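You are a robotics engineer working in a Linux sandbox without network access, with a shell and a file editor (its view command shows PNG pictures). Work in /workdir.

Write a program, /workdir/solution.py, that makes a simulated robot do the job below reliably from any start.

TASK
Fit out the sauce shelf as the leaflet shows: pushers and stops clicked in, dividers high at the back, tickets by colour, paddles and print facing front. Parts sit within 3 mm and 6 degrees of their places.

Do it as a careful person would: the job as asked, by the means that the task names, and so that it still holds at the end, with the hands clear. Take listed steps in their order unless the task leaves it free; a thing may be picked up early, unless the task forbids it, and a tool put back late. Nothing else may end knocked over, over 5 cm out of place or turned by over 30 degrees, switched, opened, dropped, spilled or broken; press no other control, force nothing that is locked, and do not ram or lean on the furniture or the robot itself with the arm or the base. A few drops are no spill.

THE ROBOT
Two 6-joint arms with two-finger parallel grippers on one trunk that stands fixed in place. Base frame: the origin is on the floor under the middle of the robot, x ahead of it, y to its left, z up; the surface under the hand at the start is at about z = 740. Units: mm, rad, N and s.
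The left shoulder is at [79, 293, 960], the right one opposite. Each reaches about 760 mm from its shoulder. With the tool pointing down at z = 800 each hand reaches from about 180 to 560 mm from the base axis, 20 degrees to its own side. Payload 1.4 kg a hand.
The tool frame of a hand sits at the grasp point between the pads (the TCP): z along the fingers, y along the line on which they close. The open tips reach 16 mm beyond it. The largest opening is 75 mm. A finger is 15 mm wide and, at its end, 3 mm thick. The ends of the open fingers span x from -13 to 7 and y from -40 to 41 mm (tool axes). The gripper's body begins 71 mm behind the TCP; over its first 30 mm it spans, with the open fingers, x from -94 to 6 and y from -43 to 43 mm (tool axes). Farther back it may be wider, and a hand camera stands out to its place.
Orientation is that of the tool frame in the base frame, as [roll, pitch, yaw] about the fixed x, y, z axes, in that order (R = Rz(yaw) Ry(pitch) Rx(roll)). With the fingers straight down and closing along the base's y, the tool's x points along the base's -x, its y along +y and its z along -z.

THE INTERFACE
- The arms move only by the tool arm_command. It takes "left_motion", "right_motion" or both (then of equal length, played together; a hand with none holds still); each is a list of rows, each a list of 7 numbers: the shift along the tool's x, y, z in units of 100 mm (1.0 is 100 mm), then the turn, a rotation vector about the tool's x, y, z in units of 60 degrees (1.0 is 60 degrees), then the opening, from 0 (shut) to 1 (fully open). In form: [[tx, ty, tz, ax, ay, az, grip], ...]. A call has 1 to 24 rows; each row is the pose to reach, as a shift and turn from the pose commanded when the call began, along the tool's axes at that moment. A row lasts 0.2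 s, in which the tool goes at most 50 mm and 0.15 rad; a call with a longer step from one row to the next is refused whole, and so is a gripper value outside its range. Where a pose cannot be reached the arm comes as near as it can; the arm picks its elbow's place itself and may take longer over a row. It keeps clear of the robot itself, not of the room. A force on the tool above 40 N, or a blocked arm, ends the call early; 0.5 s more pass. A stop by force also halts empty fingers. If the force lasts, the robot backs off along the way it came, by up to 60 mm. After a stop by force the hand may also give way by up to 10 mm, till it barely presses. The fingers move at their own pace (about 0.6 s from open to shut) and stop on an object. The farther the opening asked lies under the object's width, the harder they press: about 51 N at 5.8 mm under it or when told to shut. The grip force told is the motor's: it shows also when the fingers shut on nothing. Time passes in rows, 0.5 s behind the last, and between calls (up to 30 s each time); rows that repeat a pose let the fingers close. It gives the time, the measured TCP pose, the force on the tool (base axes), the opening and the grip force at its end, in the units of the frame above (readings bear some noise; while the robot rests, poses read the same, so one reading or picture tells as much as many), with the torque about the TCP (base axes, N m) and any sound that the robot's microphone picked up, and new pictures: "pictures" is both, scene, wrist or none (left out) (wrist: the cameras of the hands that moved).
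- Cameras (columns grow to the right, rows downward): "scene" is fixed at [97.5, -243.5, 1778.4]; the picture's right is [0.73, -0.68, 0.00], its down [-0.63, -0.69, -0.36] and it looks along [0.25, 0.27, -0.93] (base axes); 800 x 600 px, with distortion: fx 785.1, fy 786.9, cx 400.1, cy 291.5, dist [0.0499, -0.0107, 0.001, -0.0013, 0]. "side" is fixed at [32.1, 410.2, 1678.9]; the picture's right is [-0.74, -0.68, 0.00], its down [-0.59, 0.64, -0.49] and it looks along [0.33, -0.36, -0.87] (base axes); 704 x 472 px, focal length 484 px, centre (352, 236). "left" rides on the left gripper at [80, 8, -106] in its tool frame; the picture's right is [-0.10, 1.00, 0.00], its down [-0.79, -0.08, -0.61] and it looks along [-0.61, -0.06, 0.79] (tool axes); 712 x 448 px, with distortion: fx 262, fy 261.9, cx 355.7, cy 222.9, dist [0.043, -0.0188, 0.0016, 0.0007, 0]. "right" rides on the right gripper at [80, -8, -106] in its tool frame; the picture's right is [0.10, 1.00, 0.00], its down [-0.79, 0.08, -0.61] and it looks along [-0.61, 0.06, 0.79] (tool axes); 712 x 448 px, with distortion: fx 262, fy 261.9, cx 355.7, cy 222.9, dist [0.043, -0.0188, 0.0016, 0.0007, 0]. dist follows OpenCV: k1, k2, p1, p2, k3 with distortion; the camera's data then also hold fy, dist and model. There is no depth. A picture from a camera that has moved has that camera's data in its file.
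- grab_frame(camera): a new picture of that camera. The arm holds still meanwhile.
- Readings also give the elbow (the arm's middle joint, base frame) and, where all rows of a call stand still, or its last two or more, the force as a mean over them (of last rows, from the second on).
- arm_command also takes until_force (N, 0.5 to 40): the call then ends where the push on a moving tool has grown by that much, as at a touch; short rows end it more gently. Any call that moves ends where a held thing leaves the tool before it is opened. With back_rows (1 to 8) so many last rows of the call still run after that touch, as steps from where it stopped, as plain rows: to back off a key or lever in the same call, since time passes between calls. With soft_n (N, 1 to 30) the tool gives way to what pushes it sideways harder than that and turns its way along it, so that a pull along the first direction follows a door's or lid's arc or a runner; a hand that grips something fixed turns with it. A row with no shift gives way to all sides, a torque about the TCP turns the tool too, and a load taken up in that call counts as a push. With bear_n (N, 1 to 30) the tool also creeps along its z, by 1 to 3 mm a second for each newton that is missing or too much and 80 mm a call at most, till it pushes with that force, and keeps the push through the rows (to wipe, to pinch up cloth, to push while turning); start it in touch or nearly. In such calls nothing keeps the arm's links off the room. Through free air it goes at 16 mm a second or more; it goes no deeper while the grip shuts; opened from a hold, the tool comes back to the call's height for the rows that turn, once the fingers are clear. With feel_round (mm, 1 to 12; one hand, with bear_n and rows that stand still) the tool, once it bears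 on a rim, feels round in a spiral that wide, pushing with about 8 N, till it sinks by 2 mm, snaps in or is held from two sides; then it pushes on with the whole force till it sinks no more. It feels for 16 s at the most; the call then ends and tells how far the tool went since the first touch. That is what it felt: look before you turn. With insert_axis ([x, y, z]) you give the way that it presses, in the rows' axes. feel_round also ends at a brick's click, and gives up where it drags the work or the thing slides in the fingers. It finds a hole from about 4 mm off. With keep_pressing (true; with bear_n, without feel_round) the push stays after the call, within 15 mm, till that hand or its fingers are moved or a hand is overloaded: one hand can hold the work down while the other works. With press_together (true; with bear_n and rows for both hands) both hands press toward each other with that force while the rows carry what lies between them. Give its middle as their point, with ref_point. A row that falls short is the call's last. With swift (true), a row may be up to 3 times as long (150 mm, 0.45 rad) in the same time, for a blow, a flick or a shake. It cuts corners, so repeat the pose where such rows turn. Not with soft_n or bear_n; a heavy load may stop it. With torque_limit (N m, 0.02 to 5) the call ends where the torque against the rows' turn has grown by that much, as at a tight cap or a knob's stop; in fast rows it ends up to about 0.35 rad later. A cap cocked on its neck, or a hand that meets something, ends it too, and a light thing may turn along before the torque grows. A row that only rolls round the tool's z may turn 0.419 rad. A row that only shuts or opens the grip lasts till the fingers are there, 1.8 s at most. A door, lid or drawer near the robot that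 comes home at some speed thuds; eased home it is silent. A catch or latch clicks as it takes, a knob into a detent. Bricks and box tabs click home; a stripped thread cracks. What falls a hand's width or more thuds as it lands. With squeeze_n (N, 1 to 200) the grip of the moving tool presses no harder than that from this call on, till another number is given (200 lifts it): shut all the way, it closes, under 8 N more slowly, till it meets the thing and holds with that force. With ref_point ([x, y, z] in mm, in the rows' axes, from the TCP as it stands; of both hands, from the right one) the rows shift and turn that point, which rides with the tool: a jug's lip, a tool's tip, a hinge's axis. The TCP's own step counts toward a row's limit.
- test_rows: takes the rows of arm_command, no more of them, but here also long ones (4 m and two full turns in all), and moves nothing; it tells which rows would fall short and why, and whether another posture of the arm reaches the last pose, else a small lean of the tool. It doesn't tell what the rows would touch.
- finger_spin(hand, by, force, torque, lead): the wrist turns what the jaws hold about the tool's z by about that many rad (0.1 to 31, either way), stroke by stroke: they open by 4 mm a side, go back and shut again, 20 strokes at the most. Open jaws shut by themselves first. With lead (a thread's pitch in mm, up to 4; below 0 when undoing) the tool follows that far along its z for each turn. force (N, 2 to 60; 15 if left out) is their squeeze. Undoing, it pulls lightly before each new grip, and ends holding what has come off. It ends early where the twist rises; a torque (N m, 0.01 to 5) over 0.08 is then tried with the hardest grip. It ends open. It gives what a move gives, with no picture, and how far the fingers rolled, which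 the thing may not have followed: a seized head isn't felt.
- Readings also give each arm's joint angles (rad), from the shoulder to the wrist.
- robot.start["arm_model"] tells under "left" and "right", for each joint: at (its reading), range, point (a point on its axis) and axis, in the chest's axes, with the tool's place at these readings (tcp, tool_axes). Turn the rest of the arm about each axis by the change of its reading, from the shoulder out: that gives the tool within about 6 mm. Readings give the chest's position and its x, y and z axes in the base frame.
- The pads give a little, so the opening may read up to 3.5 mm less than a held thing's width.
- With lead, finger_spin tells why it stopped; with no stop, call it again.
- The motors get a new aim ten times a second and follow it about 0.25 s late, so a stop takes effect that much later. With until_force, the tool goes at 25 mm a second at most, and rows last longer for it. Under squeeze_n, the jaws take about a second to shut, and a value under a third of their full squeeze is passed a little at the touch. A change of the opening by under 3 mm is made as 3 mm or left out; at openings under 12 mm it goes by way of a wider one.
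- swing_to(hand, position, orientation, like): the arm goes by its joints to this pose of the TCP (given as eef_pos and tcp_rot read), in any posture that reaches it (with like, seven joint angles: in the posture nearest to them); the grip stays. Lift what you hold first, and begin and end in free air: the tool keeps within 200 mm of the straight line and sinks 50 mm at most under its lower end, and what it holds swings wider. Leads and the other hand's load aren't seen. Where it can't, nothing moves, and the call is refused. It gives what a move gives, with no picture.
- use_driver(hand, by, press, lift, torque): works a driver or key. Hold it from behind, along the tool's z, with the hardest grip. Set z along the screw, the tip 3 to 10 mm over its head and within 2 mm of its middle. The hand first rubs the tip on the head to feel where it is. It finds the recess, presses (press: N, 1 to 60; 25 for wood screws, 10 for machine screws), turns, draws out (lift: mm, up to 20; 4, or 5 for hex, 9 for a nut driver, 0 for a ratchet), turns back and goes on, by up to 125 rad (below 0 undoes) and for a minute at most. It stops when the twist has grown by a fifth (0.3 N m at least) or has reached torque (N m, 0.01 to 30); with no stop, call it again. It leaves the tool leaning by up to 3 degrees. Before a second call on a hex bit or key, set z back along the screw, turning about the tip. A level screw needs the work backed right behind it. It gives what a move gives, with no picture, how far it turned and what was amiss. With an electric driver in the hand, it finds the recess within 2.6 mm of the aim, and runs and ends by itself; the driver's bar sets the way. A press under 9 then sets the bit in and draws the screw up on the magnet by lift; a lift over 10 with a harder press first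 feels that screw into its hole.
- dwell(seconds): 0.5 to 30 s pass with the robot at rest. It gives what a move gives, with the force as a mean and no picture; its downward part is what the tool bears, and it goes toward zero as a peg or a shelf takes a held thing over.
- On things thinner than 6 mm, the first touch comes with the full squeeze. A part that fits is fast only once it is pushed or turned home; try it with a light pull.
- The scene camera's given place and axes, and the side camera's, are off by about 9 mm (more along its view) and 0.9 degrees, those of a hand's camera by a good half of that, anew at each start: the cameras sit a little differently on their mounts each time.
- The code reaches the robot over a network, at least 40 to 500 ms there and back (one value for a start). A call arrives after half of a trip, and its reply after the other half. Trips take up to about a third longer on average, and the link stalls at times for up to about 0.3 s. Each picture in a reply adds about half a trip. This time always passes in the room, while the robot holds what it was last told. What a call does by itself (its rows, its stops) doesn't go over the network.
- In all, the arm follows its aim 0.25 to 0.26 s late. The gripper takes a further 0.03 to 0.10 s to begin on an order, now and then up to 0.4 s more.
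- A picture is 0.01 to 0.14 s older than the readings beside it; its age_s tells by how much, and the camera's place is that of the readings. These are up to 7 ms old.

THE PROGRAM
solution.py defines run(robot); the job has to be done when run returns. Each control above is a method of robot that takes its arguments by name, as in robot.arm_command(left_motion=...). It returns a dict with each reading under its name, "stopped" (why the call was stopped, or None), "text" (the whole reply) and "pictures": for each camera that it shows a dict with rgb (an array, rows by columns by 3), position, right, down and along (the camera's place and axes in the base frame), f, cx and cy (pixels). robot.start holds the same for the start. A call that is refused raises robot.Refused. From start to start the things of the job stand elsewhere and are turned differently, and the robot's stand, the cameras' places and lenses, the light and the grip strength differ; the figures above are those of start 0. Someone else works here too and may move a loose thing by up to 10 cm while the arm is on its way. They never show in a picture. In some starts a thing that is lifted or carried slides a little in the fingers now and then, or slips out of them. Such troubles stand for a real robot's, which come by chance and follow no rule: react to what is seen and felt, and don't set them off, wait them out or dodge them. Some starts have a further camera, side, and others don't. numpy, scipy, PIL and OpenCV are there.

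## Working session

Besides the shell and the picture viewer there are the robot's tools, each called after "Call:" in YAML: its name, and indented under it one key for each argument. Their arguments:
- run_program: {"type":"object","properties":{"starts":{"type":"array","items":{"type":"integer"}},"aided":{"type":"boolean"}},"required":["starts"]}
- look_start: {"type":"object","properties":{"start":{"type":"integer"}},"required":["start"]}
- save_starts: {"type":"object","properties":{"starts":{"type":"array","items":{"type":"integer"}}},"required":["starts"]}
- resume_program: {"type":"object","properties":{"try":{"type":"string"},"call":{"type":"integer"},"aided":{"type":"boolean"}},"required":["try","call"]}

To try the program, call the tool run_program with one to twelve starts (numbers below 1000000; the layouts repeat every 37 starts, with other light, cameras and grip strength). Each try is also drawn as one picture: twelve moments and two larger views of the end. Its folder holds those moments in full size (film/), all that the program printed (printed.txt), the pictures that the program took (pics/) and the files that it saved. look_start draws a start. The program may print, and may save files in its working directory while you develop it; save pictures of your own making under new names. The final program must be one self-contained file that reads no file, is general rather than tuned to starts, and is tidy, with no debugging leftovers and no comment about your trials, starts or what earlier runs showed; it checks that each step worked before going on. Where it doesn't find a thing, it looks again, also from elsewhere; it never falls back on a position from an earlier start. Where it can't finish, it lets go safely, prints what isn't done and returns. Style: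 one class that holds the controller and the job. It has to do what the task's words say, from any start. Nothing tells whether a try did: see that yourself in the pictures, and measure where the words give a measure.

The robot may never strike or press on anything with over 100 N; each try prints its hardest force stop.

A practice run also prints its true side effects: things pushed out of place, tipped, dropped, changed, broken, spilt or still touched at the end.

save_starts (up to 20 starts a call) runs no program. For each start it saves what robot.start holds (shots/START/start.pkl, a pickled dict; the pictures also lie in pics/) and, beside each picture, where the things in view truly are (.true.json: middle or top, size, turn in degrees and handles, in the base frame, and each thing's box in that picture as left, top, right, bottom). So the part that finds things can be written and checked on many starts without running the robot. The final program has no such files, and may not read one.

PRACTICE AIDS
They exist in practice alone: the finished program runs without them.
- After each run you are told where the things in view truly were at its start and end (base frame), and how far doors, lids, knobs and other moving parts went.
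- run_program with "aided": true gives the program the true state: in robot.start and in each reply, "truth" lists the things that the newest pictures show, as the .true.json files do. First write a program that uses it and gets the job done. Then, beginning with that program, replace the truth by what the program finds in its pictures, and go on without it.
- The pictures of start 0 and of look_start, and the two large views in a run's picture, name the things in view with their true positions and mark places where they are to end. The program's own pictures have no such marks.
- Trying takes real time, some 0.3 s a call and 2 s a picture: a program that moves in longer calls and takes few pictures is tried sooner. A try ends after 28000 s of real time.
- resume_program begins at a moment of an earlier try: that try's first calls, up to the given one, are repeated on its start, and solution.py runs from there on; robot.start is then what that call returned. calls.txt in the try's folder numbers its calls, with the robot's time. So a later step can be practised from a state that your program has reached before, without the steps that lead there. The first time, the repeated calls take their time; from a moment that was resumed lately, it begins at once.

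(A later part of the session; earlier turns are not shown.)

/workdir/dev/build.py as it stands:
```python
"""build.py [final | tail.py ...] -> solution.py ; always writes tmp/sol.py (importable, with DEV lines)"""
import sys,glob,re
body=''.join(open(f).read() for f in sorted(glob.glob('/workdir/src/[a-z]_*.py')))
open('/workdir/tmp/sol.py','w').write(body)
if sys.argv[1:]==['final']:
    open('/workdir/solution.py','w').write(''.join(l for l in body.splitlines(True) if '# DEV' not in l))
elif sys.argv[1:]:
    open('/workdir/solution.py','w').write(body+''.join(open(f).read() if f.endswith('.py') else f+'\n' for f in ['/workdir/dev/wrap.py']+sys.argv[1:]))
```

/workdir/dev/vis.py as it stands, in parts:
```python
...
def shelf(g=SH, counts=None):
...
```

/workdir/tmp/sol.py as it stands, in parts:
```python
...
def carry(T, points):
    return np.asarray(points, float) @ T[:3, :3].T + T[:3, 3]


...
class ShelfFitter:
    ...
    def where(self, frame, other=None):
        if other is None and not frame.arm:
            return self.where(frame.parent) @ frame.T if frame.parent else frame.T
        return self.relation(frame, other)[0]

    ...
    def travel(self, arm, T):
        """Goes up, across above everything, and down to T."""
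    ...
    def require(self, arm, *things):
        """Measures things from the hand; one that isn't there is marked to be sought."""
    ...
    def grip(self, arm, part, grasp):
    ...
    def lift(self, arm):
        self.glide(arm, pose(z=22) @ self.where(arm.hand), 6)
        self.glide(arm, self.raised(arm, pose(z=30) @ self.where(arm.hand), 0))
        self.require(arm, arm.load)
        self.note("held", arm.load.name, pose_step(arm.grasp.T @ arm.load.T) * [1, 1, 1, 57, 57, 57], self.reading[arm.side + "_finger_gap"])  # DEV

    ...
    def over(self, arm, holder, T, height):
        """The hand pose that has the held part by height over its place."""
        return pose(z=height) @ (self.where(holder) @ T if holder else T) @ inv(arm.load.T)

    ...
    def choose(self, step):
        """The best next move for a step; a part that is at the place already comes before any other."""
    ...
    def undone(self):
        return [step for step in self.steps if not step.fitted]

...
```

```bash
cd /workdir && for s in 4 11 112 118 2; do echo == $s; grep -h "stopped \[" runs/030_start$s/log.txt | sed 's/  */ /g' | cut -c1-520 | head -3; done; cat src/a_geometry.py | sed -n 60,141p
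```

```text
== 4
[679] stopped ['t: 889.6', "right hand out of reach, approached as far as the arm can: row 3 (row 3: the arm would meet the robot's body; short by 14.0 mm and 0.0 rad)", "right joints allow a turn about the tool's z of: [1.222, -2.967]"] [1.01 0.41 2.1 0.2 0.62 0.85]
[696] stopped ['t: 922.8', "right hand out of reach, approached as far as the arm can: row 3 (row 3: the arm would meet the robot's body; short by 14.0 mm and 0.0 rad)", "right joints allow a turn about the tool's z of: [1.222, -2.967]"] [1.01 0.41 2.1 0.2 0.62 0.86]
[713] stopped ['t: 955.5', "right hand out of reach, approached as far as the arm can: row 3 (row 3: the arm would meet the robot's body; short by 15.0 mm and 0.0 rad)", "right joints allow a turn about the tool's z of: [1.222, -2.967]"] [1. 0.41 2.1 0.2 0.62 0.86]
== 11
[293] stopped ['t: 475.3', "right hand out of reach, approached as far as the arm can: row 2 (row 2: the arm would meet the robot's body; short by 5.0 mm and 0.017 rad)", "right joints allow a turn about the tool's z of: [1.745, -2.618]"] [0.5 0.25 2.36 0.11 0.23 0.38]
== 112
[663] stopped ['t: 909.4', "left hand out of reach, approached as far as the arm can: row 1 (row 1: the arm would meet the robot's body; short by 18.0 mm and 0.0 rad)", "left joints allow a turn about the tool's z of: [2.967, -1.222]"] [-0.97 0.38 2.15 0.14 -0.63 -0.79]
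[681] stopped ['t: 943.7', "left hand out of reach, approached as far as the arm can: row 1 (row 1: the arm would meet the robot's body; short by 18.0 mm and 0.0 rad)", "left joints allow a turn about the tool's z of: [2.967, -1.222]"] [-0.98 0.38 2.15 0.14 -0.63 -0.8 ]
[699] stopped ['t: 977.8', "left hand out of reach, approached as far as the arm can: row 1 (row 1: the arm would meet the robot's body; short by 9.0 mm and 0.0 rad)", "left joints allow a turn about the tool's z of: [2.967, -1.222]"] [-0.97 0.38 2.15 0.14 -0.63 -0.79]
== 118
[584] stopped ['t: 974.2', "left hand out of reach, approached as far as the arm can: row 1 (row 1: the arm would meet the robot's body; short by 10.0 mm and 0.0 rad)", "left joints allow a turn about the tool's z of: [2.967, -1.222]"] [-0.97 0.37 2.15 0.09 -0.64 -0.82]
[602] stopped ['t: 1014.3', "left hand out of reach, approached as far as the arm can: row 2 (row 2: the arm would meet the robot's body; short by 20.0 mm and 0.0 rad)", "left joints allow a turn about the tool's z of: [2.967, -1.222]"] [-0.97 0.36 2.15 0.09 -0.64 -0.82]
[620] stopped ['t: 1054.3', "left hand out of reach, approached as far as the arm can: row 2 (row 2: the arm would meet the robot's body; short by 20.0 mm and 0.0 rad)", "left joints allow a turn about the tool's z of: [2.967, -1.222]"] [-0.98 0.36 2.15 0.1 -0.64 -0.82]
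== 2
[243] stopped ['t: 431.9', "left hand out of reach, approached as far as the arm can: row 2 (row 2: the arm would meet the robot's body; short by 7.0 mm and 0.017 rad)", "left joints allow a turn about the tool's z of: [2.443, -1.92]"] [-0.42 0.28 2.42 0.03 -0.27 -0.26]
[473] stopped ['t: 765.1', "right hand out of reach, approached as far as the arm can: row 1 (row 1: the arm would meet the robot's body; short by 5.0 mm and 0.017 rad)", "right joints allow a turn about the tool's z of: [0.873, -0.873]"] [1.2 1.17 0.67 1.05 0.66 1.13]
[487] stopped ['t: 782.8', "right hand out of reach, approached as far as the arm can: row 1 (row 1: the arm would meet the robot's body; short by 3.0 mm and 0.017 rad)", "right joints allow a turn about the tool's z of: [0.873, -0.873]"] [1.2 1.15 0.68 1.05 0.66 1.12]


def spread(x, y, z, roll, pitch, yaw):
    """The covariance of a pose from its deviations in mm and degrees."""
    return np.diag(np.r_[x, y, z, np.radians([roll, pitch, yaw])] ** 2)


def seen_from(T, cov):
    """A covariance of steps in a frame, as one of steps in the frame T that lies in it."""
    return adjoint(inv(T)) @ cov @ adjoint(inv(T)).T


def on_table(T, shift, turn):
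    """The covariance of the pose T of a thing that may have slid and turned on a level surface."""
    return seen_from(pose(*-T[:3, 3]) @ T, spread(shift, shift, .05, .02, .02, turn))


def in_hand(T, shift, turn):
    """The covariance of the pose T of a thing that may have slid and turned between the pads."""
    return seen_from(T, spread(shift, .1, shift, .1, turn, .1))


# ---------------------------------------------------------------- arm kinematics

STIFFNESS = np.array([80., 80., 80., 10., 10., 10.])       # of the joints' servos, N m / rad
FRICTION = np.array([4.5, 15., 11., 10., 6., 6.]) / 1000   # how far from its aim a joint can stick, rad
TRAIL = np.array([2.5, 14., 8., 6., 6., 5.]) / 1000       # how far behind its aim it comes to rest, rad
LINK_MASSES = (0., 1.4, .9, .45, .4, .7)                   # kg
JOINT_AXES = np.eye(3)[[2, 1, 1, 1, 0, 2]]


def arm_chain(model, chest):
    """Link lengths and joint ranges of an arm, with all angles zero when it points straight up."""
    moving = [i for i, axis in enumerate(model["axis"]) if norm(axis) > .5]
    points, axes, at, ranges = (np.array(model[key])[moving] for key in ("point", "axis", "at", "range"))
    tool = pose(*np.add(model["tcp"], chest))
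    tool[:3, :3] = Rotation.from_matrix(np.transpose(model["tool_axes"])).as_matrix()
    points = points + chest
    wrist = points[5] + axes[5] * ((points[4] - points[5]) @ axes[5])
    links = np.zeros((6, 3))
    links[0, 0] = norm((points[1] - points[0])[:2])
    links[1:4, 2] = norm(np.diff([*points[1:4], wrist], axis=0), axis=1)
    links[5] = (tool[:3, 3] - wrist) @ tool[:3, :3]
    chain = Record(origin=np.r_[points[0, :2], points[1, 2]], links=links)
    q = joint_angles(chain, tool)
    sense = np.sign((forward(chain, q)[1][3:].T * axes).sum(1))
    chain.low, chain.high = np.sort(q[:, None] + sense[:, None] * (ranges - at[:, None])).T
    chain.low[2] = max(chain.low[2], .1)
    return chain


def forward(chain, q):
    """The tool's pose, the joints' twists (6x6) and the torques that gravity puts on the joints."""
    T, origins, axes = pose(*chain.origin), [chain.origin], []
    for axis, angle, link in zip(JOINT_AXES, q, chain.links):
        axes.append(T[:3, :3] @ axis)
        T[:3, :3] = T[:3, :3] @ cv2.Rodrigues(axis * angle)[0]
        T[:3, 3] += T[:3, :3] @ link
        origins.append(T[:3, 3].copy())
    origins = np.array(origins)
    twists = np.c_[np.cross(origins[:6], axes), axes].T
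    weights = np.outer(LINK_MASSES, [0, 0, -9.81e-3])
    loads = np.c_[weights, np.cross((origins[:6] + origins[1:]) / 2, weights)]
    return T, twists, np.tril(loads @ twists).sum(0)


def joint_angles(chain, T, straightest=1.):
    """The joint angles, elbow up, for one tool pose or many; out of reach the elbow is nearly straight."""
    R = T[..., :3, :3]
    x, y, z = np.moveaxis(T[..., :3, 3] - R @ chain.links[5] - chain.origin, -1, 0)
    upper, fore, last = chain.links[1:4, 2]
    swing = np.arctan2(y, x)
    cos, sin = np.cos(swing)[..., None], np.sin(swing)[..., None]
    ahead, aside, up = cos * R[..., 0, :] + sin * R[..., 1, :], cos * R[..., 1, :] - sin * R[..., 0, :], R[..., 2, :]
    lean = np.arctan2(ahead[..., 2], up[..., 2]) % (2 * np.pi)
    hinge = np.cos(lean)[..., None] * ahead - np.sin(lean)[..., None] * up
    out, rise = np.hypot(x, y) - chain.links[0, 0] - last * np.sin(lean), z - last * np.cos(lean)
    elbow = np.arccos(np.clip((out ** 2 + rise ** 2 - upper ** 2 - fore ** 2) / (2 * upper * fore), -1, straightest))
    shoulder = np.arctan2(out, rise) - np.arctan2(fore * np.sin(elbow), upper + fore * np.cos(elbow))
    return np.stack([swing, shoulder, elbow, lean - shoulder - elbow, -np.arcsin(np.clip(aside[..., 2], -1, 1)),
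                     np.arctan2(-hinge[..., 1], hinge[..., 0])], -1)
```

```bash
cd /workdir && cat dev/dry.py; grep -n "mark\|MISHAP\|move" runs/030_start11/log.txt | sed 's/  */ /g' | cut -c1-170 | tail -26 | head -10; grep -n "mark\|MISHAP\|move\|slide" runs/030_start107/log.txt | sed 's/  */ /g' | cut -c1-170 | grep -v mark | head -26
```

```text
"""dry.py RUN MARKCALL N : the next N moves from a mark with an ideal arm and no pictures"""
from show import *
R=Run(sys.argv[1].replace('_','_start')); F=R.fitter([m for m in R.marks if m[0]==int(sys.argv[2])][0][2]); N=[int(sys.argv[3])]
class Stop(Exception): pass
def play(arm,aims):
    arm.aim=aims[-1]; arm.q=aims[-1]-arm.bias; H=F.where(arm.hand)
    print(arm.side,len(aims),arm.q,H[:3,3],'z',H[:3,2],'gap',arm.gap); N[0]-=1
    F.reading[arm.side+'_finger_gap']=arm.gap or getattr(arm,'grasp',Record(width=1)).width-1
    if not N[0]: raise Stop
F.play=play; F.follow=lambda arm,path:play(arm,path+arm.bias); F.look=lambda *a:Record(missing=[])
for a in F.arms: print(a.q,a.bias,a.errors[0],a.base.T[:3,3])
try: F.proceed()
except Stop: pass
121:[93] move pusher1 right cost 5.98 [ 0.33 0. 38.12] [ 0.26 0. -0.97] to [48. 88. 14.] [1. 0. 0.] True
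156:[126] move pusher2 right cost 5.17 [ 0.33 0. 38.12] [ 0.26 0. -0.97] to [48. 0. 14.] [1. 0. 0.] True
187:[158] move pusher0 right cost 5.08 [ 0.33 0. 38.12] [ 0.26 0. -0.97] to [ 48. -88. 14.] [1. 0. 0.] True
221:[193] move stop0 right cost 5.34 [-3.67 0. 44.12] [ 0.26 0. -0.97] to [-79. 88. 10.] [1. 0. 0.] True
253:[226] move stop1 right cost 5.43 [-3.92 0. 43.62] [ 0.38 0. -0.92] to [-79. 0. 10.] [1. 0. 0.] True
284:[258] move stop2 right cost 14.27 [-4.21 0. 42.55] [ 0.61 0. -0.79] to [-79. -88. 10.] [1. 0. 0.] True
313:[294] MISHAP the right arm stopped short (out of reach)
315:[303] move stop2 right cost 4.33 [-3.67 0. 44.12] [ 0.26 0. -0.97] to [-79. -88. 10.] [1. 0. 0.] True
334:[319] move divider0 right cost 8.83 [-39.24 0. 42. ] [ 0.71 0. -0.71] to [ 0. -132. 11.] [1. 0. 0.] True
366:[354] move divider1 left cost 7.00 [ 5.76 0. 50. ] [ 0.71 0. -0.71] to [ 0. -44. 11.] [1. 0. 0.] True
72:[55] slide -6.56 7.72 [-6.57 -0.32 -0.01 0. 0. -0.12] [ 0.32 -2.12 0.31]
76:[58] slide -13.00 8.47 [-13. 0.26 -0.02 0. 0.01 -0.27] [-0.22 -1.64 1.69]
80:[61] slide -20.23 9.10 [-20.23 0.49 -0.04 0. 0.01 -0.26] [-0.69 -1.25 2.94]
84:[64] slide -26.79 9.83 [-26.78 1.31 -0.05 -0. 0.01 -0.34] [-1. -0.67 3.77]
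88:[67] slide -32.57 10.66 [-32.56 1.61 -0.06 -0. 0.01 -0.27] [-1.22 -0.13 4.39]
92:[70] slide -40.77 11.16 [-40.76 1.71 -0.05 -0. 0.01 -0.23] [-1.31 0.24 4.69]
96:[73] slide -47.46 11.87 [-47.44 1.99 -0.06 -0. 0.01 -0.13] [-1.37 0.62 4.89]
100:[76] slide -55.73 12.37 [-55.71 2.32 -0.06 0.01 0.01 -0.15] [-1.34 1.31 4.89]
101:[78] move pusher2 right cost 8.08 [-23.6 0. 49.1] [ 0.5 0. -0.87] to [48. 88. 14.] [1. 0. 0.] True
138:[114] move pusher1 right cost 13.91 [ 4. 0. 40.24] [-0.71 0. -0.71] to [ 380. -328.35 740. ] [0. 1. 0.] False
162:[146] move pusher1 right cost 5.61 [ 0.33 0. 38.12] [ 0.26 0. -0.97] to [48. 0. 14.] [1. 0. 0.] True
192:[178] move pusher0 right cost 18.70 [ 6.12 -0. 32.33] [-0.97 0. 0.26] to [ 380. -401.24 762. ] [-0. -0. 1.] False
212:[202] move pusher0 right cost 13.87 [ 4. 0. 40.24] [-0.71 0. -0.71] to [ 380. -373.35 740. ] [0. 1. 0.] False
226:[228] move pusher0 right cost 5.38 [ 0.33 0. 38.12] [ 0.26 0. -0.97] to [ 48. -88. 14.] [1. 0. 0.] True
255:[260] move stop0 right cost 5.31 [-3.67 0. 44.12] [ 0.26 0. -0.97] to [-79. 88. 10.] [1. 0. 0.] True
283:[289] move stop1 right cost 5.23 [-3.92 0. 43.62] [ 0.38 0. -0.92] to [-79. 0. 10.] [1. 0. 0.] True
313:[320] move stop2 right cost 5.92 [-3.92 0. 43.62] [ 0.38 0. -0.92] to [-79. -88. 10.] [1. 0. 0.] True
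345:[354] move divider0 left cost 8.47 [-39.24 0. 42. ] [ 0.71 0. -0.71] to [ 0. -132. 11.] [1. 0. 0.] True
375:[388] move divider1 left cost 5.75 [ 5.9 0. 51.1] [ 0.5 0. -0.87] to [ 0. -44. 11.] [1. 0. 0.] True
475:[486] MISHAP the divider doesn't go in
564:[576] MISHAP the divider doesn't go in
648:[661] MISHAP the divider doesn't go in
738:[751] MISHAP the divider doesn't go in
831:[844] MISHAP the divider doesn't go in
927:[940] MISHAP the divider doesn't go in
1019:[1032] MISHAP the divider doesn't go in
```

```bash
cd /workdir && W=170 X="try \|settle\|OK  sh" dev/lg 030_start107 388 440 | head -60; python dev/zoom.py full 1 030_107:410 424 >/dev/null 2>&1; ls runs/030_start107/pics | sed -n 1,3p; cat dev/zoom.py | head -30
```

```text
[388] sits divider0 [ 0.11 0.22 -0.3 ] [0.31 0.18 0.08]
[388] MARK 7
[388] move divider1 left cost 5.75 [ 5.9 0. 51.1] [ 0.5 0. -0.87] to [ 0. -44. 11.] [1. 0. 0.] True
[399] grasp divider [-0.44 -0.61 0.54 -0.26 -0.4 0.04]
[404] held divider [-0.31 -0.02 1.25 0.07 -0.1 0.1 ] 4.20
[411] above [0.48 1.29 8.47 0.48 1.15 9.05]
[412] wiggle 4 [1.39 1.43 7.5 1.39 1.14 7.17] [0. 0. 0. 0.] [4.8, -7.6, 3.4] None
[413] wiggle 7 [1.38 0.29 7.34 1.38 0.33 7.49] [-0.14 -0.14 -0.14 -0.11] [4.8, -5.6, 6.4] None
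[414] wiggle 7 [1.43 0.24 7.09 1.43 0.38 7.11] [-0.28 -0.17 -0.28 -0.15] [-4.7, 4.8, 5.5] None
[415] wiggle 7 [1.83 0.57 7.31 1.83 0.74 6.82] [-0.42 -0.2 -0.42 -0.19] [-4.4, 4.5, 3.6] None
[416] wiggle 7 [ 0.59 -0.84 7.36 0.59 -1.11 7.2 ] [-0.6 -0.25 -0.6 -0.26] [-3.1, 5.0, 5.8] None
[416] gauge [7.36 7.2 ] [-1.46 0.06 0.99 -0.06 0.86 -0.09]
[425] above [0.79 0.75 7.37 0.79 0.56 6.75]
[426] wiggle 7 [1.75 0.5 7.12 1.75 0.36 7.36] [0. 0. 0. 0.] [-1.4, 0.4, 6.5] None
[427] wiggle 7 [ 1.28 -0.51 7.1 1.28 -1.07 7.31] [-0.18 -0.05 -0.18 -0.04] [1.0, 0.8, 4.6] None
[428] wiggle 7 [2.02 0.23 7.18 2.02 0.07 6.7 ] [-0.3 0. -0.3 0.07] [0.3, 2.0, 6.0] None
[429] wiggle 7 [ 0.11 -1.3 6.95 0.12 -2.67 7.76] [-0.5 -0.02 -0.5 0.06] [5.9, -6.6, 7.8] None
[430] wiggle 7 [ 1.81 -0.62 6.97 1.81 -0.33 7.87] [-0.51 0.11 -0.52 0.26] [6.1, -6.5, 6.4] None
[430] gauge [6.97 7.87] [-0.25 0.08 0.95 -0.01 -0.64 0.04]
[437] above [ 0.89 0.51 10.61 0.89 0.85 11.09]
[438] wiggle 4 [0.77 0.38 8.42 0.77 0.79 8.48] [0. 0. 0. 0.] [-6.9, 7.1, 1.4] None
[439] wiggle 4 [ 0.9 -0.54 7.92 0.91 -1.13 8.95] [-0.08 -0.04 -0.08 -0.08] [4.4, -5.7, 4.3] None
[440] wiggle 4 [ 1.49 0.31 7.72 1.49 -0.27 8.15] [-0.17 0.02 -0.17 0.03] [0.3, -0.8, 1.6] None
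000_left.json
000_left.png
000_right.json
"""zoom.py THING SCALE RUN:CALL.. : close view of a fit (THING 'full' for whole pictures)"""
from show import *
ims=[]
for a in sys.argv[3:]:
    if ':' in a: r,a=a.split(':'); R=Run(r.replace('_','_start'))
    n=min(R.snaps,key=lambda n:abs(n-int(a))); ims.append(R.show(n,float(sys.argv[2]),None if sys.argv[1]=='full' else (600,440),sys.argv[1]))
sheet(ims,2)
```

```bash
cd /workdir && export OMP_NUM_THREADS=1; python dev/zoom.py full 1.3 030_107:408 434; python - <<'E'
from PIL import Image
im=Image.open('/workdir/tmp/a.png'); print(im.size)
E
python dev/dry.py 030_11 $(grep MARK runs/030_start11/log.txt | tail -1 | tr -d '[' | cut -d']' -f1) 1 2>&1 | tail -3
```

```text
(1852, 582)
  File "/workdir/tmp/sol.py", line 1314, in choose
    raise RuntimeError(f"no hand can bring a {parts[0].name} to its place")
RuntimeError: no hand can bring a divider to its place
```

View /workdir/tmp/a.png

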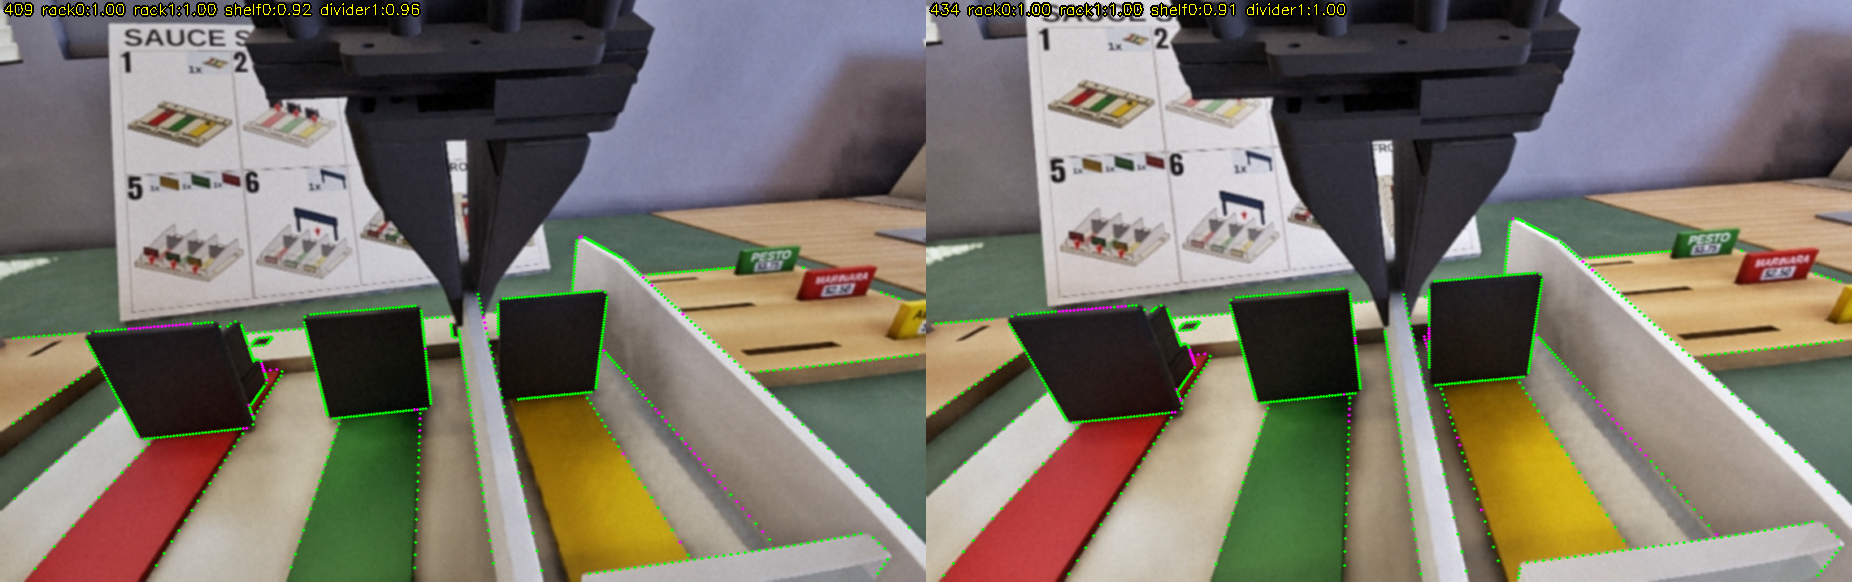

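```bash
cd /workdir && export OMP_NUM_THREADS=1; cat dev/wrap.py dev/resume.py; cat src/c_filter.py
```

```text
# ======================================================= dev wrapper
import pickle, time, traceback, os
np.set_printoptions(precision=2, suppress=True, linewidth=200)
def deg(v): return np.r_[v[:3], np.degrees(v[3:])]
class Spy:
    def __init__(s, robot): s.robot = robot; s.start = robot.start; s.Refused = robot.Refused; s.n = 0; s.last = robot.start; s.rt = 0
    def __getattr__(s, k):
        def call(**kw):
            s.n += 1; t = time.time(); s.last = getattr(s.robot, k)(**kw); s.rt += time.time() - t; return s.last
        return call
class Dev(ShelfFitter):
    log = []; lines = []; marks = []
    def say(s, *a): s.lines.append('[%d] ' % s.robot.n + ' '.join(('%.2f' % x if isinstance(x, float) else str(x)) for x in a))
    def label(s, t): return t.name + str([f is t for f in s.frames if f.name == t.name].index(True))
    def state(s):
        d = {k: v for k, v in s.__dict__.items() if k != 'robot'}; d['reading'] = {k: v for k, v in s.reading.items() if k != 'pictures'}
        forms = [f.shape for f in s.frames]
        for f in s.frames: f.shape = None
        whole, s.shelf.whole = s.shelf.whole, None
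        b = pickle.dumps(d); s.shelf.whole = whole
        for f, x in zip(s.frames, forms): f.shape = x
        return b
    def snap(s, camera):
        v = super().snap(camera); v.n = s.robot.n; p = s.robot.last['pictures'][camera.name]
        import zlib
        s.log.append(('snap', v.n, camera.name, {k: x for k, x in p.items() if k != 'rgb'}, zlib.compress(s.state(), 1))); return v
    def note(s, kind, *a):
        if kind == 'fit':
            view, thing, T, cov, fit, blur = a; found = fit.share >= .7
            s.say('  fit', s.label(thing), 'OK ' if found else 'BAD', 'sh %.2f n %d blur %.1f chi %.0f' % (fit.share, fit.count, blur, fit.step @ inv(cov) @ fit.step), deg(fit.step))
            if fit.count: s.log.append(('fit', view.n, s.label(thing), T @ step_pose(fit.step), fit.rim.points.astype(np.float32), fit.good, found))
        elif kind == 'try': a[3] > .55 and s.say('   try', s.label(a[0]), a[1][:3, 3], a[1][2, :3], float(a[2]), float(a[3]))
        elif kind == 'mark':
            s.say('MARK', *a); s.marks.append((s.robot.n, a, s.state()))
        else: s.say(kind, *a)
def restore(F, b):
    forms = [f.shape for f in F.frames]; F.__dict__.update(pickle.loads(b))
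    for f, x in zip(F.frames, forms): f.shape = x; f.whole = None
    F.record(F.steps[0], F.steps[0].fitted)
RESUME = None
def run(robot):
    t0 = time.time(); spy = Spy(robot)
    if RESUME:
        import base64, zlib
        start, n, b = pickle.loads(zlib.decompress(base64.b64decode(RESUME))); now = spy.start; spy.start = start
        F = Dev(spy); restore(F, b); spy.n = n
    else: F = Dev(spy)
    try: main(F)
    except Exception: F.say(traceback.format_exc()); print(traceback.format_exc()[-1500:])
    print('calls', spy.n, 'robot t', F.reading['t'], 'real %.0f in calls %.0f' % (time.time() - t0, spy.rt))
    st = dict(spy.start); st['pictures'] = {c: {k: x for k, x in p.items() if k != 'rgb'} for c, p in st['pictures'].items()}
    pickle.dump(dict(start=st, log=F.log, marks=F.marks), open('log.pkl', 'wb')); open('log.txt', 'w').write('\n'.join(F.lines) + '\n')
"""resume.py RUN CALL -> tmp/resume.py"""
import sys,pickle,glob,zlib,base64
d=pickle.load(open(sorted(glob.glob(f'/workdir/runs/{sys.argv[1]}*'))[0]+'/log.pkl','rb'))
if len(sys.argv)<3: print([(m[0],*m[1]) for m in d['marks']]); sys.exit()
m=[m for m in d['marks'] if m[0]==int(sys.argv[2])][-1]
open('/workdir/tmp/resume.py','w').write('RESUME = %r\n'%base64.b64encode(zlib.compress(pickle.dumps((d['start'],m[0],m[2])))))

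class ShelfFitter:
    """The controller and the job."""

    def __init__(self, robot):
        self.robot, self.reading = robot, robot.start
        self.cov = np.zeros((0, 0))
        self.frames, self.drawn, self.inspected = [], 0., False
        self.table, self.move = np.zeros((1, 3)), None
        self.random = np.random.default_rng(0)
        self.left, self.right = self.arms = [self.new_arm("left", 1), self.new_arm("right", -1)]
        self.cameras = {name: self.new_frame(name, T=self.camera_pose(picture), cov=spread(10, 10, 15, 1, 1, 1))
                        for name, picture in robot.start["pictures"].items() if name in ("scene", "side")}
        self.shelf = self.new_frame("shelf", shelf_shape())
        self.small_rack = self.new_frame("rack", rack_shape(156.8, 184.8))
        self.long_rack = self.new_frame("rack", rack_shape(230.4, 210.4))
        self.pushers = [self.new_frame("pusher", pusher_shape()) for _ in LANES]
        self.stops = [self.new_part("stop", plate_shape(60, 52, "clear"), self.small_rack, pose(x, 48))
                      for x in (-60, 0, 60)]
        self.tickets = [self.new_part("ticket", plate_shape(56, 36, colour), self.small_rack, pose(x, -48))
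                        for x, colour in ((0, "red"), (60, "green"), (-60, "yellow"))]
        self.dividers = [self.new_part("divider", divider_shape(), self.long_rack, pose(0, y, 1))
                         for y in (-84, -42, 0, 42)]
        self.header = self.new_part("header", header_shape(), self.long_rack, pose(0, 88, yaw=90))
        self.holders = [self.shelf, self.small_rack, self.long_rack]
        self.parts = [*self.pushers, *self.stops, *self.dividers, *self.tickets, self.header]
        lanes = LANES["red"], LANES["green"], LANES["yellow"]
        self.steps = [Record(parts=parts, goal=goal, fitted=None) for parts, goal in (
            *((self.pushers, pose(48, y, 14)) for y in lanes),
            *((self.stops, pose(-79, y, 10)) for y in lanes),
            *((self.dividers, pose(0, y, 11)) for y in DIVIDER_ROWS),
            *(([ticket], pose(-106, y, 10)) for ticket, y in zip(self.tickets, lanes)),
            ([self.header], pose(101, 0, 10)))]

    # ------------------------------------------------------------ the filter

    def new_states(self, cov):
        first = len(self.cov)
        self.cov = np.pad(self.cov, (0, len(cov)))
        self.cov[first:, first:] = cov
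        return slice(first, len(self.cov))

    def new_frame(self, name, form=None, parent=None, T=None, cov=np.zeros((6, 6))):
        """Something with an uncertain pose T in its parent's frame; T is None until it has been found."""
        self.frames.append(Record(states=self.new_states(cov), name=name, shape=form, whole=None, parent=parent, T=T,
                                  arm=None, doubted=False, clicked=False, shunned=[]))
        return self.frames[-1]

    def new_part(self, name, form, rack, T):
        return self.new_frame(name, form, rack, T, spread(.4, .4, .2, 1, 1, .5))

    def new_arm(self, side, sense):
        """An arm's joints are each off by an offset, a flex under load, some play and a rest that drifts."""
        arm = Record(side=side, sense=sense, load=None, calibrated=False, gap=FULL_GAP,
                     chain=arm_chain(self.reading["arm_model"][side], self.reading["chest position"]),
                     errors=np.zeros((4, 6)), bias=np.zeros(6), drift=np.array([1.2, 1.2, 1.2, 2.5, 2.5, 3]) / 1000)
        arm.errors[1:3] = np.array([[1, 1, 1, 12, 12, 12], [2, .5, .5, 1, 2, 2]]) / 1000
        deviations = np.r_[20, 20, 20, 60, 60, 60, .5, .5, .5, 6, 6, 6, 1, 1, 1, 2, 2, 2, arm.drift * 1000] / 1000
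        arm.states = self.new_states(np.diag(deviations ** 2))
        arm.q = arm.aim = joint_angles(arm.chain, self.read_pose(arm))
        arm.base = self.new_frame("base", T=pose(*arm.chain.origin), cov=spread(4, 4, 6, .6, .6, .1))
        arm.hand = self.new_frame("hand", hand_shape(arm.gap, sense), arm.base, np.eye(4))
        arm.hand.arm = arm
        mount = inv(self.read_pose(arm)) @ self.camera_pose(self.reading["pictures"][side])
        arm.camera = self.new_frame(side, None, arm.hand, mount, spread(4, 4, 6, .5, .5, .5))
        arm.housing = box(*mount[:3, 3:] + [(-18, 22), (-22, 22), (-25, 15)], "black")
        return arm

    def read_pose(self, arm):
        roll, pitch, yaw = np.degrees(self.reading[arm.side + "_tcp_rot"])
        return pose(*self.reading[arm.side + "_eef_pos"], yaw, pitch, roll)

    @staticmethod
    def camera_pose(picture):
        T = pose(*picture["position"])
        T[:3, :3] = Rotation.from_matrix(np.transpose([picture[k] for k in ("right", "down", "along")])).as_matrix()
        return T

    @staticmethod
    def causes(arm, q, lead):
        """What each of a joint's four errors is multiplied by, at q with the aim ahead of it by lead."""
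        torque = forward(arm.chain, q)[2] - STIFFNESS * lead
        return np.array([np.ones(6), torque, np.clip(torque / STIFFNESS / FRICTION, -1, 1), np.ones(6)])

    def linearise(self, frame):
        """A frame's pose in the room, and the step that an error of each state would give it."""
        if frame is None:
            return np.eye(4), np.zeros((6, len(self.cov)))
        T, slope = self.linearise(frame.parent)
        if frame.arm:
            arm = frame.arm
            causes = self.causes(arm, arm.q, arm.aim - arm.bias - arm.q)
            tool, twists, _ = forward(arm.chain, arm.q + (causes * arm.errors).sum(0))
            T = T @ pose(*-arm.chain.origin)
            slope[:, arm.states] = np.tile(adjoint(T) @ twists, 4) * causes.ravel()
            T = T @ tool
        T = T @ frame.T
        slope[:, frame.states] = adjoint(T)
        return T, slope

    def relation(self, frame, other):
        """A frame's pose in another's, and its slope by the states, as steps in the frame itself."""
        (T, slope), (U, other_slope) = self.linearise(frame), self.linearise(other)
        return inv(U) @ T, adjoint(inv(T)) @ (slope - other_slope)

    def where(self, frame, other=None):
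        if other is None and not frame.arm:
            return self.where(frame.parent) @ frame.T if frame.parent else frame.T
        return self.relation(frame, other)[0]

    def correct(self, slope, weight, pull, noise):
        """Takes in a measured step, given by its information matrix and vector and by further noise."""
        gain = self.cov @ slope.T @ inv(np.eye(6) + weight @ (slope @ self.cov @ slope.T + noise))
        change = gain @ pull
        self.cov -= gain @ weight @ slope @ self.cov
        self.cov = (self.cov + self.cov.T) / 2
        for arm in self.arms:
            arm.errors += change[arm.states].reshape(4, 6)
        for frame in self.frames:
            if frame.T is not None:
                frame.T = frame.T @ step_pose(change[frame.states])

    def loosen(self, frame, cov):
        self.cov[frame.states, frame.states] += cov

    def put(self, frame, parent, T, cov=np.zeros((6, 6))):
        """Forgets what was known of a frame and sets it anew."""
        frame.parent, frame.T = parent, T
        self.cov[frame.states] = self.cov[:, frame.states] = 0
        self.loosen(frame, cov)

    def hand_to(self, frame, parent, cov):
        """From now on the frame rides on another parent."""
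        frame.T, slope = self.relation(frame, parent)
        frame.parent = parent
        change = np.eye(len(self.cov))
        change[frame.states] = slope
        self.cov = change @ self.cov @ change.T
        self.loosen(frame, cov)

    def take_reading(self, reading):
        self.reading = reading
        for arm in self.arms:
            if arm.load and "snap" in str(reading.get("heard")):
                arm.load.clicked = True
            q = joint_angles(arm.chain, self.read_pose(arm))
            keep = np.exp(-np.abs(q - arm.q) / .3 - norm(q - arm.q) / 1.5 - .01)
            rest = np.arange(arm.states.stop - 6, arm.states.stop)
            self.cov[rest] *= keep[:, None]
            self.cov[:, rest] *= keep
            self.cov[rest, rest] += (1 - keep ** 2) * arm.drift ** 2
            arm.errors[3] *= keep
            arm.q = q

    def known(self, frame):
        return frame is None or frame.T is not None and self.known(frame.parent)

    def fitted(self):
        return [step.fitted for step in self.steps if step.fitted]

    def things(self):
        return [frame for frame in self.frames if frame.shape and not frame.arm and self.known(frame)]
```

```bash
cd /workdir && cat src/d_vision.py
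```

```text
    # ------------------------------------------------------------ seeing

    def snap(self, camera):
        """A new picture, taken once the arms have come to rest."""
        self.take_reading(self.robot.dwell(seconds=.5))
        reading = self.robot.grab_frame(camera=camera.name)
        for arm in self.arms:
            arm.hand.shape = hand_shape(self.reading[arm.side + "_finger_gap"], arm.sense)
        return self.view_of(camera, reading["pictures"][camera.name])

    def view_of(self, camera, picture):
        return Record(camera=camera, T=self.where(camera),
                      hands=[(arm.hand.shape, self.where(arm.hand, camera)) for arm in self.arms],
                      image=cv2.GaussianBlur(picture["rgb"].astype(np.float32), (0, 0), .6),
                      focal=(picture["f"], picture.get("fy", picture["f"])), centre=(picture["cx"], picture["cy"]),
                      dist=picture.get("dist", np.zeros(5)))

    def scenery(self, view, thing):
        """All other things, in the camera's frame."""
        return [hand for hand in view.hands if not thing.arm] + [
            (other.shape, inv(view.T) @ self.where(other)) for other in self.things()
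            if other is not thing and not (thing.whole and other in self.fitted())]

    def outline(self, view, form, T, scenery):
        """The points of a shape's outline that the camera should see, and the change of colour at each."""
        eye = inv(T)[:3, 3]
        rays, pixels = unit(form.points - eye), project(view, carry(T, form.points))
        on = np.flatnonzero((np.einsum("nfi,ni->nf", form.faces, rays).prod(1) < 0) & in_frame(view, pixels))
        on = on[np.unique(np.c_[form.line[on], pixels[on] // 1.5], axis=0, return_index=True)[1]]
        faces, radius = form.faces[on], form.radius[on]
        outward = unit(np.cross(form.along[on], rays[on]))
        outward *= np.sign((outward * faces.sum(1)).sum(1, keepdims=True))
        points = form.points[on] + radius * (outward - faces.sum(1) / (1 + faces.prod(1).sum(1, keepdims=True)))
        pixel = norm(points - eye, axis=1, keepdims=True) / view.focal[0]
        depth, _ = cast([(form, T, -.15)] + [(*other, 1.5) for other in scenery], np.zeros(3),
                        carry(T, form.points[on]))
        beside = carry(T, form.points[on] + 2 * pixel * outward)
        beyond, behind = cast([(form, T, 0)] + [(*other, 0) for other in scenery], np.zeros(3), beside)
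        beside = beside @ view.T[:3, :3].T
        ground = view.T[:3, 3] + beside * (view.T[2, 3] - TABLE_Z) / np.maximum(-beside[:, 2:], 1e-3)
        unknown = np.isinf(beyond) & (self.off_table(ground) > 55)
        behind[unknown] = COLOURS["room"]
        own = np.array([body.colour for body in form.solids])[form.owner[on]]
        faint = norm(own - behind, axis=1) < 45
        contrast = unit(np.where(faint[:, None], 1, own - behind - form.by_hue * (own - behind).mean(1)[:, None]))
        seen = (depth >= 1) & (~faint | (own == COLOURS["clear"]).all(1))
        return Record(points=points[seen], along=form.along[on][seen], outward=outward[seen],
                      faces=faces[seen], owner=form.owner[on][seen],  # DEV
                      line=form.line[on][seen], contrast=contrast[seen], faint=faint[seen],
                      say=np.where(faint | unknown, .35, 1)[seen])

    def off_table(self, points):
        """How far points lie outside the part of the table on which the things stood at first."""
        return (points[:, :2] @ self.table[:, :2].T + self.table[:, 2]).max(1)

    def guesses(self, view, rim, T, cov, blur):
        """A few steps, within cov, that bring the outline near to edges of the picture."""
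        some = self.random.permutation(len(rim.points))[:160]
        points, normals = rim.points[some], trace(view, rim, T)[1][some]
        pixels = project(view, carry(T, points))
        slope = np.array([project(view, carry(T @ step_pose(1e-4 * e), points)) - pixels for e in np.eye(6)]) / 1e-4
        root, kept, scale = np.linalg.cholesky(cov), np.zeros((1, 6)), 1.2
        for _ in range(4):
            width = np.clip(blur * scale / 4, 1, 6)
            image = cv2.GaussianBlur(view.image, (0, 0), width * .7)
            draws = np.vstack([kept, kept[self.random.integers(len(kept), size=1200)]
                               + scale * self.random.normal(size=(1200, 6))])
            moved = pixels + np.tensordot(draws @ root.T, slope, 1)
            fall = ((sample(image, moved - width * normals) - sample(image, moved + width * normals))
                    * rim.contrast[some]).sum(2)
            score = np.tanh(np.where(rim.faint[some], np.abs(fall), fall) / 30).mean(1) - .003 * (draws ** 2).sum(1)
            kept, scale = draws[np.argsort(-score)[:25]], scale * .45
        return kept[[0, 4, 12]] @ root.T

    def refine(self, view, form, T, cov, scenery, step, reaches):
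        """Fits the outline to the edges by least squares, starting from the pose T moved by step."""
        fit = Record(step=step, share=0., count=0)
        for turn, reach in enumerate(reaches):
            if turn % 2 == 0:
                fit.rim = self.outline(view, form, T @ step_pose(fit.step), scenery)
            if len(fit.rim.points) < 15:
                return Record(step=step, share=0., count=0)
            pixels, normals, rate = trace(view, fit.rim, T @ step_pose(fit.step))
            offset, strength = seek_edges(view, fit.rim, pixels, normals, reach)
            wanted, miss = offset + rate @ fit.step, offset
            for width in (reach, reach / 2, reach / 3, reach / 3):
                trust = np.clip(strength / 8 - .2, 0, 1) / (1 + (miss / width) ** 2) ** 2
                shared = .2 ** 2 + (.12 * norm(rate[:, :3], axis=1)) ** 2       # the error common to an edge
                weights = trust / (.4 ** 2 + np.bincount(fit.rim.line, trust)[fit.rim.line] * shared / 2)
                fit.weight, fit.pull = rate.T * weights @ rate, rate.T * weights @ wanted
                fit.step = np.linalg.solve(inv(cov) + fit.weight, fit.pull)
                miss = wanted - rate @ fit.step
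            fit.good = (np.abs(miss) < np.maximum(1.1, .4 * norm(rate[:, :3], axis=1))) & (strength > 3)
            fit.share, fit.count = np.average(fit.good, weights=fit.rim.say), len(miss)
        return fit

    def best_fit(self, view, thing, noise=spread(.1, .1, .1, .06, .06, .06)):
        """Fits a thing near where it is expected; None if too little of it is in view."""
        T, slope = self.relation(thing, view.camera)
        form, cov, scenery = thing.whole or thing.shape, slope @ self.cov @ slope.T + noise, self.scenery(view, thing)
        rim = self.outline(view, form, T, scenery)
        if len(rim.points) < 25:
            return None
        rate = trace(view, rim, T)[2]
        blur = np.sqrt(np.median(((rate @ cov) * rate).sum(1)))
        steps = self.guesses(view, rim, T, cov, blur) if blur > 2 else [np.zeros(6)]
        fits = [self.refine(view, form, T, cov, scenery, step, (6, 4, 3, 2.5)) for step in steps]
        for fit in fits:
            fit.slope, fit.noise = slope, noise
            fit.share *= min(2 * fit.count / len(rim.points), 1) * (fit.step @ inv(cov) @ fit.step < 60)
        self.note("fit", view, thing, T, cov, max(fits, key=lambda fit: fit.share), blur)  # DEV
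        return max(fits, key=lambda fit: fit.share)

    def accept(self, view, fit, least=.7):
        """Takes a fit into the filter if the picture bears out that share of its outline."""
        if fit is None or fit.share < least:
            return False
        self.correct(fit.slope, fit.weight, fit.pull, fit.noise)
        view.T = self.where(view.camera)
        view.hands = [(arm.hand.shape, self.where(arm.hand, view.camera)) for arm in self.arms]
        return True

    def observe(self, view, thing, least=.7):
        return self.accept(view, self.best_fit(view, thing), least)

    def matches(self, view, placed, stances, centre, reach, grain, count=1):
        """Where on the table, within reach of centre, the picture looks like the shapes: (score, pose) pairs."""
        eye, foot = view.T[:3, 3], pose(*centre, TABLE_Z)
        corners = np.vstack([carry(foot @ stance @ T, form.corners) for stance in stances for form, T in placed])
        level = corners[:, 2].mean()
        shadows = eye + (corners - eye) * (level - eye[2]) / (corners[:, 2:] - eye[2])
        half, shifts = int(np.abs(shadows[:, :2] - centre).max() / grain) + 6, int(reach / grain)

        def grid(n):
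            xy = np.moveaxis(np.mgrid[-n:n + 1, -n:n + 1], 0, 2) * grain + centre
            return np.dstack([xy, np.full(xy.shape[:2], level)])

        rays = carry(inv(view.T), grid(half + shifts))
        pixels = project(view, rays)
        seen = in_frame(view, pixels)
        seen[seen] = cast([(*hand, 4) for hand in view.hands], np.zeros(3), rays[seen])[0] > 1
        if not seen.any():
            return []
        ground = np.log(sample(view.image, pixels) + 25)
        ground[~seen] = np.median(ground[seen], axis=0)
        found = []
        for stance in stances:
            depth, colour = cast([(form, foot @ stance @ T, 0) for form, T in placed], eye,
                                 grid(half).reshape(-1, 3) - eye)
            mask = cv2.dilate(np.isfinite(depth).reshape(2 * half + 1, -1).astype(np.float32), np.ones((9, 9)))
            model = cv2.GaussianBlur(np.log(colour + 25).reshape(*mask.shape, 3).astype(np.float32), (0, 0), .8)
            score = likeness(ground, model, mask)
            for _ in range(count):
                row, column = np.unravel_index(score.argmax(), score.shape)
                found.append((score[row, column], pose((row - shifts) * grain, (column - shifts) * grain) @ foot @ stance))
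                cv2.circle(score, (int(column), int(row)), int(40 / grain), -1, -1)
        return found

    def search(self, views, thing, centre, reach):
        """Seeks a thing of unknown pose on the table, within reach of centre; all the views have to agree."""
        self.put(thing, None, None)
        placed = [(thing.shape, np.eye(4))] + [(part.shape, part.T) for part in self.parts if part.parent is thing]
        if thing.name in ("shelf", "rack"):
            grain, rough = 3, [pose(yaw=yaw) for yaw in (-14, 0, 14)]
            fine = [pose(yaw=yaw) for yaw in range(-20, 21, 5)]
        else:
            grain, rough, fine = 2, stances(thing.shape, 120), stances(thing.shape, 15)

        def ranked(*how):
            return sorted((match for view in views for match in self.matches(view, placed, *how)), key=lambda m: -m[0])

        def free(T):
            return all(distance(other.shape.solids, carry(inv(self.where(other)) @ T, [thing.shape.middle])) > 12
                       for other in self.things())

        best = 0, None
        spots = [(score, T) for score, T in ranked(rough, np.array(centre), reach, 4, 6) if free(T)]
        for _, guess in distinct(spots, thing, 35, 4)[:5]:
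            for score, T in distinct(ranked(fine, carry(guess, thing.shape.middle)[:2], 24, grain), thing, 35, .35):
                share = self.agreement(views, thing, T) if score > .4 and free(T) else 0
                self.note("try", thing, T, score, share)  # DEV
                if share > .7 and share + score / 2 > best[0]:
                    best = share + score / 2, T
            if best[0] > 1.15:
                break
        if best[0]:
            self.put(thing, None, best[1], on_table(best[1], 5, 7))
        return bool(best[0])

    def agreement(self, views, thing, T):
        """The share of a thing's outline that the views show, if it stands at about T."""
        cov = on_table(T, 4, 6) + spread(2, 2, 2, .5, .5, .5)
        fits = [self.refine(view, thing.whole or thing.shape, inv(view.T) @ T, cov, self.scenery(view, thing),
                            np.zeros(6), (8, 5, 3, 2.5)) for view in views]
        shares = [fit.share for fit in fits if fit.count > 60]
        return np.mean(shares) if len(shares) >= min(2, len(views)) else 0.

    def measure(self, view, thing):
        """Observes a thing that may have slid a little: True if it is there, False if not, None if it is hidden."""
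        held = thing.parent is not None and thing.parent.arm is not None
        if held:
            self.loosen(thing, in_hand(thing.T, .5, 1))
        fit, cov = self.best_fit(view, thing), self.cov.copy()
        if fit and fit.share < .75:
            self.loosen(thing, in_hand(thing.T, 4, 10) if held else on_table(thing.T, 6, 5))
            if self.accept(view, self.best_fit(view, thing, spread(1, 1, 1, .3, .3, .3)), max(.7, fit.share + .15)):
                self.note("SLID", self.label(thing))  # DEV
                return True
            self.cov = cov
        return fit and self.accept(view, fit, .5)

    def look(self, arm, *things):
        """Takes a picture from the hand, gets its bearings from what stands around, and measures the things."""
        view = self.snap(arm.camera)
        for holder in sorted(filter(self.known, self.holders), key=lambda holder: norm((holder.T - view.T)[:3, 3])):
            if holder not in things:
                self.observe(view, holder)
        view.missing = [thing for thing in things if self.measure(view, thing) is False]
        return view
```

```bash
cd /workdir && export OMP_NUM_THREADS=1; python dev/resume.py 030_start107 388; cat > tmp/t1.py <<'E'

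def truth(F, *names):
    r = F.robot.robot.grab_frame(camera='scene'); r2 = F.robot.robot.grab_frame(camera='left')
    seen = {str(t): t for t in r.get('truth', []) + r2.get('truth', [])}
    out = set()
    for t in seen.values():
        if any(n in t['name'] for n in names): out.add(str({k: v for k, v in t.items() if k not in ('box', 'box_px', 'size')})[:170])
    print('\n'.join(sorted(out)))
def main(F):
    F.move = move = F.choose(F.undone()[0]); part = move.part
    def rep(tag):
        print(tag, 'est', carry(F.where(part), [0, 0, 34]), 'shelf', F.shelf.T[:3, 3], 'rack', F.long_rack.T[:3,3]); truth(F, 'divider', 'shelf')
    F.grip(move.arm, part, move.grasp); rep('gripped')
    F.lift(move.arm)
    F.travel(move.arm, F.over(move.arm, move.holder, move.T, 25)); F.require(move.arm, move.holder, part); rep('over')
E
python dev/build.py tmp/resume.py tmp/t1.py
```

```text
(no output)
```

Call:
resume_program:
  try: "030_start107"
  call: 388
  aided: true

```text
start 107: the program ran to its end; ended at 565 s after 25 calls; force stops 0; side effects: lanes divider is still touched; picture: runs/031_start107/film.png
truly, at the start (base frame, mm): lane divider middle [500.0, 181.0, 775.0], turned -90.0 degrees; lane divider middle [500.0, 223.0, 775.0], turned -90.0 degrees; lane divider middle [500.0, 265.0, 775.0], turned -90.0 degrees; lane divider middle [500.0, 307.0, 775.0], turned -90.0 degrees; marinara ticket middle [565.0, -383.0, 758.0], turned -90.0 degrees; pesto ticket middle [625.0, -383.0, 758.0], turned -90.0 degrees; alfredo ticket middle [505.0, -383.0, 758.0], turned -90.0 degrees; header sign middle [500.0, 353.0, 800.0], turned 0.0 degrees; pusher middle [384.0, -263.0, 759.0], turned -112.0 degrees; front stop middle [505.0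, -287.0, 766.0], turned -90.0 degrees; pusher middle [361.0, -338.0, 769.0], turned -91.0 degrees; front stop middle [565.0, -287.0, 766.0], turned -90.0 degrees; pusher middle [398.0, -423.0, 759.0], turned 119.0 degrees; front stop middle [625.0, -287.0, 766.0], turned -90.0 degrees; sealed dip cup middle [385.0, 498.0, 760.0], turned -90.0 degrees; frozen spinach stromboli middle [525.0, 498.0, 756.0], turned -93.0 degrees
truly, at the end (base frame, mm): lane divider middle [453.0, -169.0, 785.0], turned -90.0 degrees; lane divider middle [452.0, -84.0, 803.0], turned -90.0 degrees; lane divider middle [500.0, 265.0, 775.0], turned -90.0 degrees; lane divider middle [500.0, 307.0, 775.0], turned -90.0 degrees; marinara ticket middle [565.0, -383.0, 758.0], turned -90.0 degrees; pesto ticket middle [625.0, -383.0, 758.0], turned -90.0 degrees; alfredo ticket middle [505.0, -383.0, 758.0], turned -90.0 degrees; header sign middle [500.0, 353.0, 800.0], turned 0.0 degrees; pusher middle [500.0, -38.0, 783.0], turned -90.0 degrees; front stop middle [376.0, 51.0, 776.0], turned -90.0 degrees; pusher middle [500.0, 50.0, 783.0], turned -90.0 degrees; front stop middle [375.0, -37.0, 776.0], turned -90.0 degrees; pusher middle [499.0, -126.0, 783.0], turned -90.0 degrees; front stop middle [375.0, -125.0, 776.0], turned -90.0 degrees; sauce shelf middle [454.0, -37.0, 752.0], turned -90.0 degrees; sauce shelf leaflet middle [771.0, 19.0, 873.0], turned -83.0 degrees
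truly, parts that move: brown pizza box left front ear turns from 90 (shut) to 0 (open) degrees: 0 at the start, 0 to 0 on the way, 0 at the end
gripped est [494.83 228.43 774.99] shelf [452.1  -33.13 740.12] rack [493.98 270.09 740.03]
{'name': 'lane divider', 'centre': [453.0, -169.0, 785.0], 'yaw': -90.0, 'tilt': 0, 'foot_top_z': [751.0, 819.0]}
{'name': 'lane divider', 'centre': [500.0, 223.0, 775.0], 'yaw': -90.0, 'tilt': 0, 'foot_top_z': [741.0, 809.0]}
{'name': 'lane divider', 'centre': [500.0, 265.0, 775.0], 'yaw': -90.0, 'tilt': 0, 'foot_top_z': [741.0, 809.0]}
{'name': 'lane divider', 'centre': [500.0, 307.0, 775.0], 'yaw': -90.0, 'tilt': 0, 'foot_top_z': [741.0, 809.0]}
{'name': 'sauce shelf', 'centre': [454.0, -37.0, 752.0], 'yaw': -90.0, 'tilt': 0, 'foot_top_z': [740.0, 764.0]}
over est [451.25 -79.31 809.78] shelf [452.29 -33.23 740.11] rack [494.22 270.02 740.03]
{'name': 'lane divider', 'centre': [452.0, -84.0, 803.0], 'yaw': -90.0, 'tilt': 2, 'foot_top_z': [765.0, 841.0]}
{'name': 'lane divider', 'centre': [453.0, -169.0, 785.0], 'yaw': -90.0, 'tilt': 0, 'foot_top_z': [751.0, 819.0]}
{'name': 'lane divider', 'centre': [500.0, 265.0, 775.0], 'yaw': -90.0, 'tilt': 0, 'foot_top_z': [741.0, 809.0]}
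{'name': 'lane divider', 'centre': [500.0, 307.0, 775.0], 'yaw': -90.0, 'tilt': 0, 'foot_top_z': [741.0, 809.0]}
{'name': 'sauce shelf leaflet', 'centre': [771.0, 19.0, 873.0], 'yaw': -83.0, 'tilt': 0, 'foot_top_z': [740.0, 1005.0]}
{'name': 'sauce shelf', 'centre': [454.0, -37.0, 752.0], 'yaw': -90.0, 'tilt': 0, 'foot_top_z': [740.0, 764.0]}
calls 409 robot t 564.5 real 23 in calls 19
```

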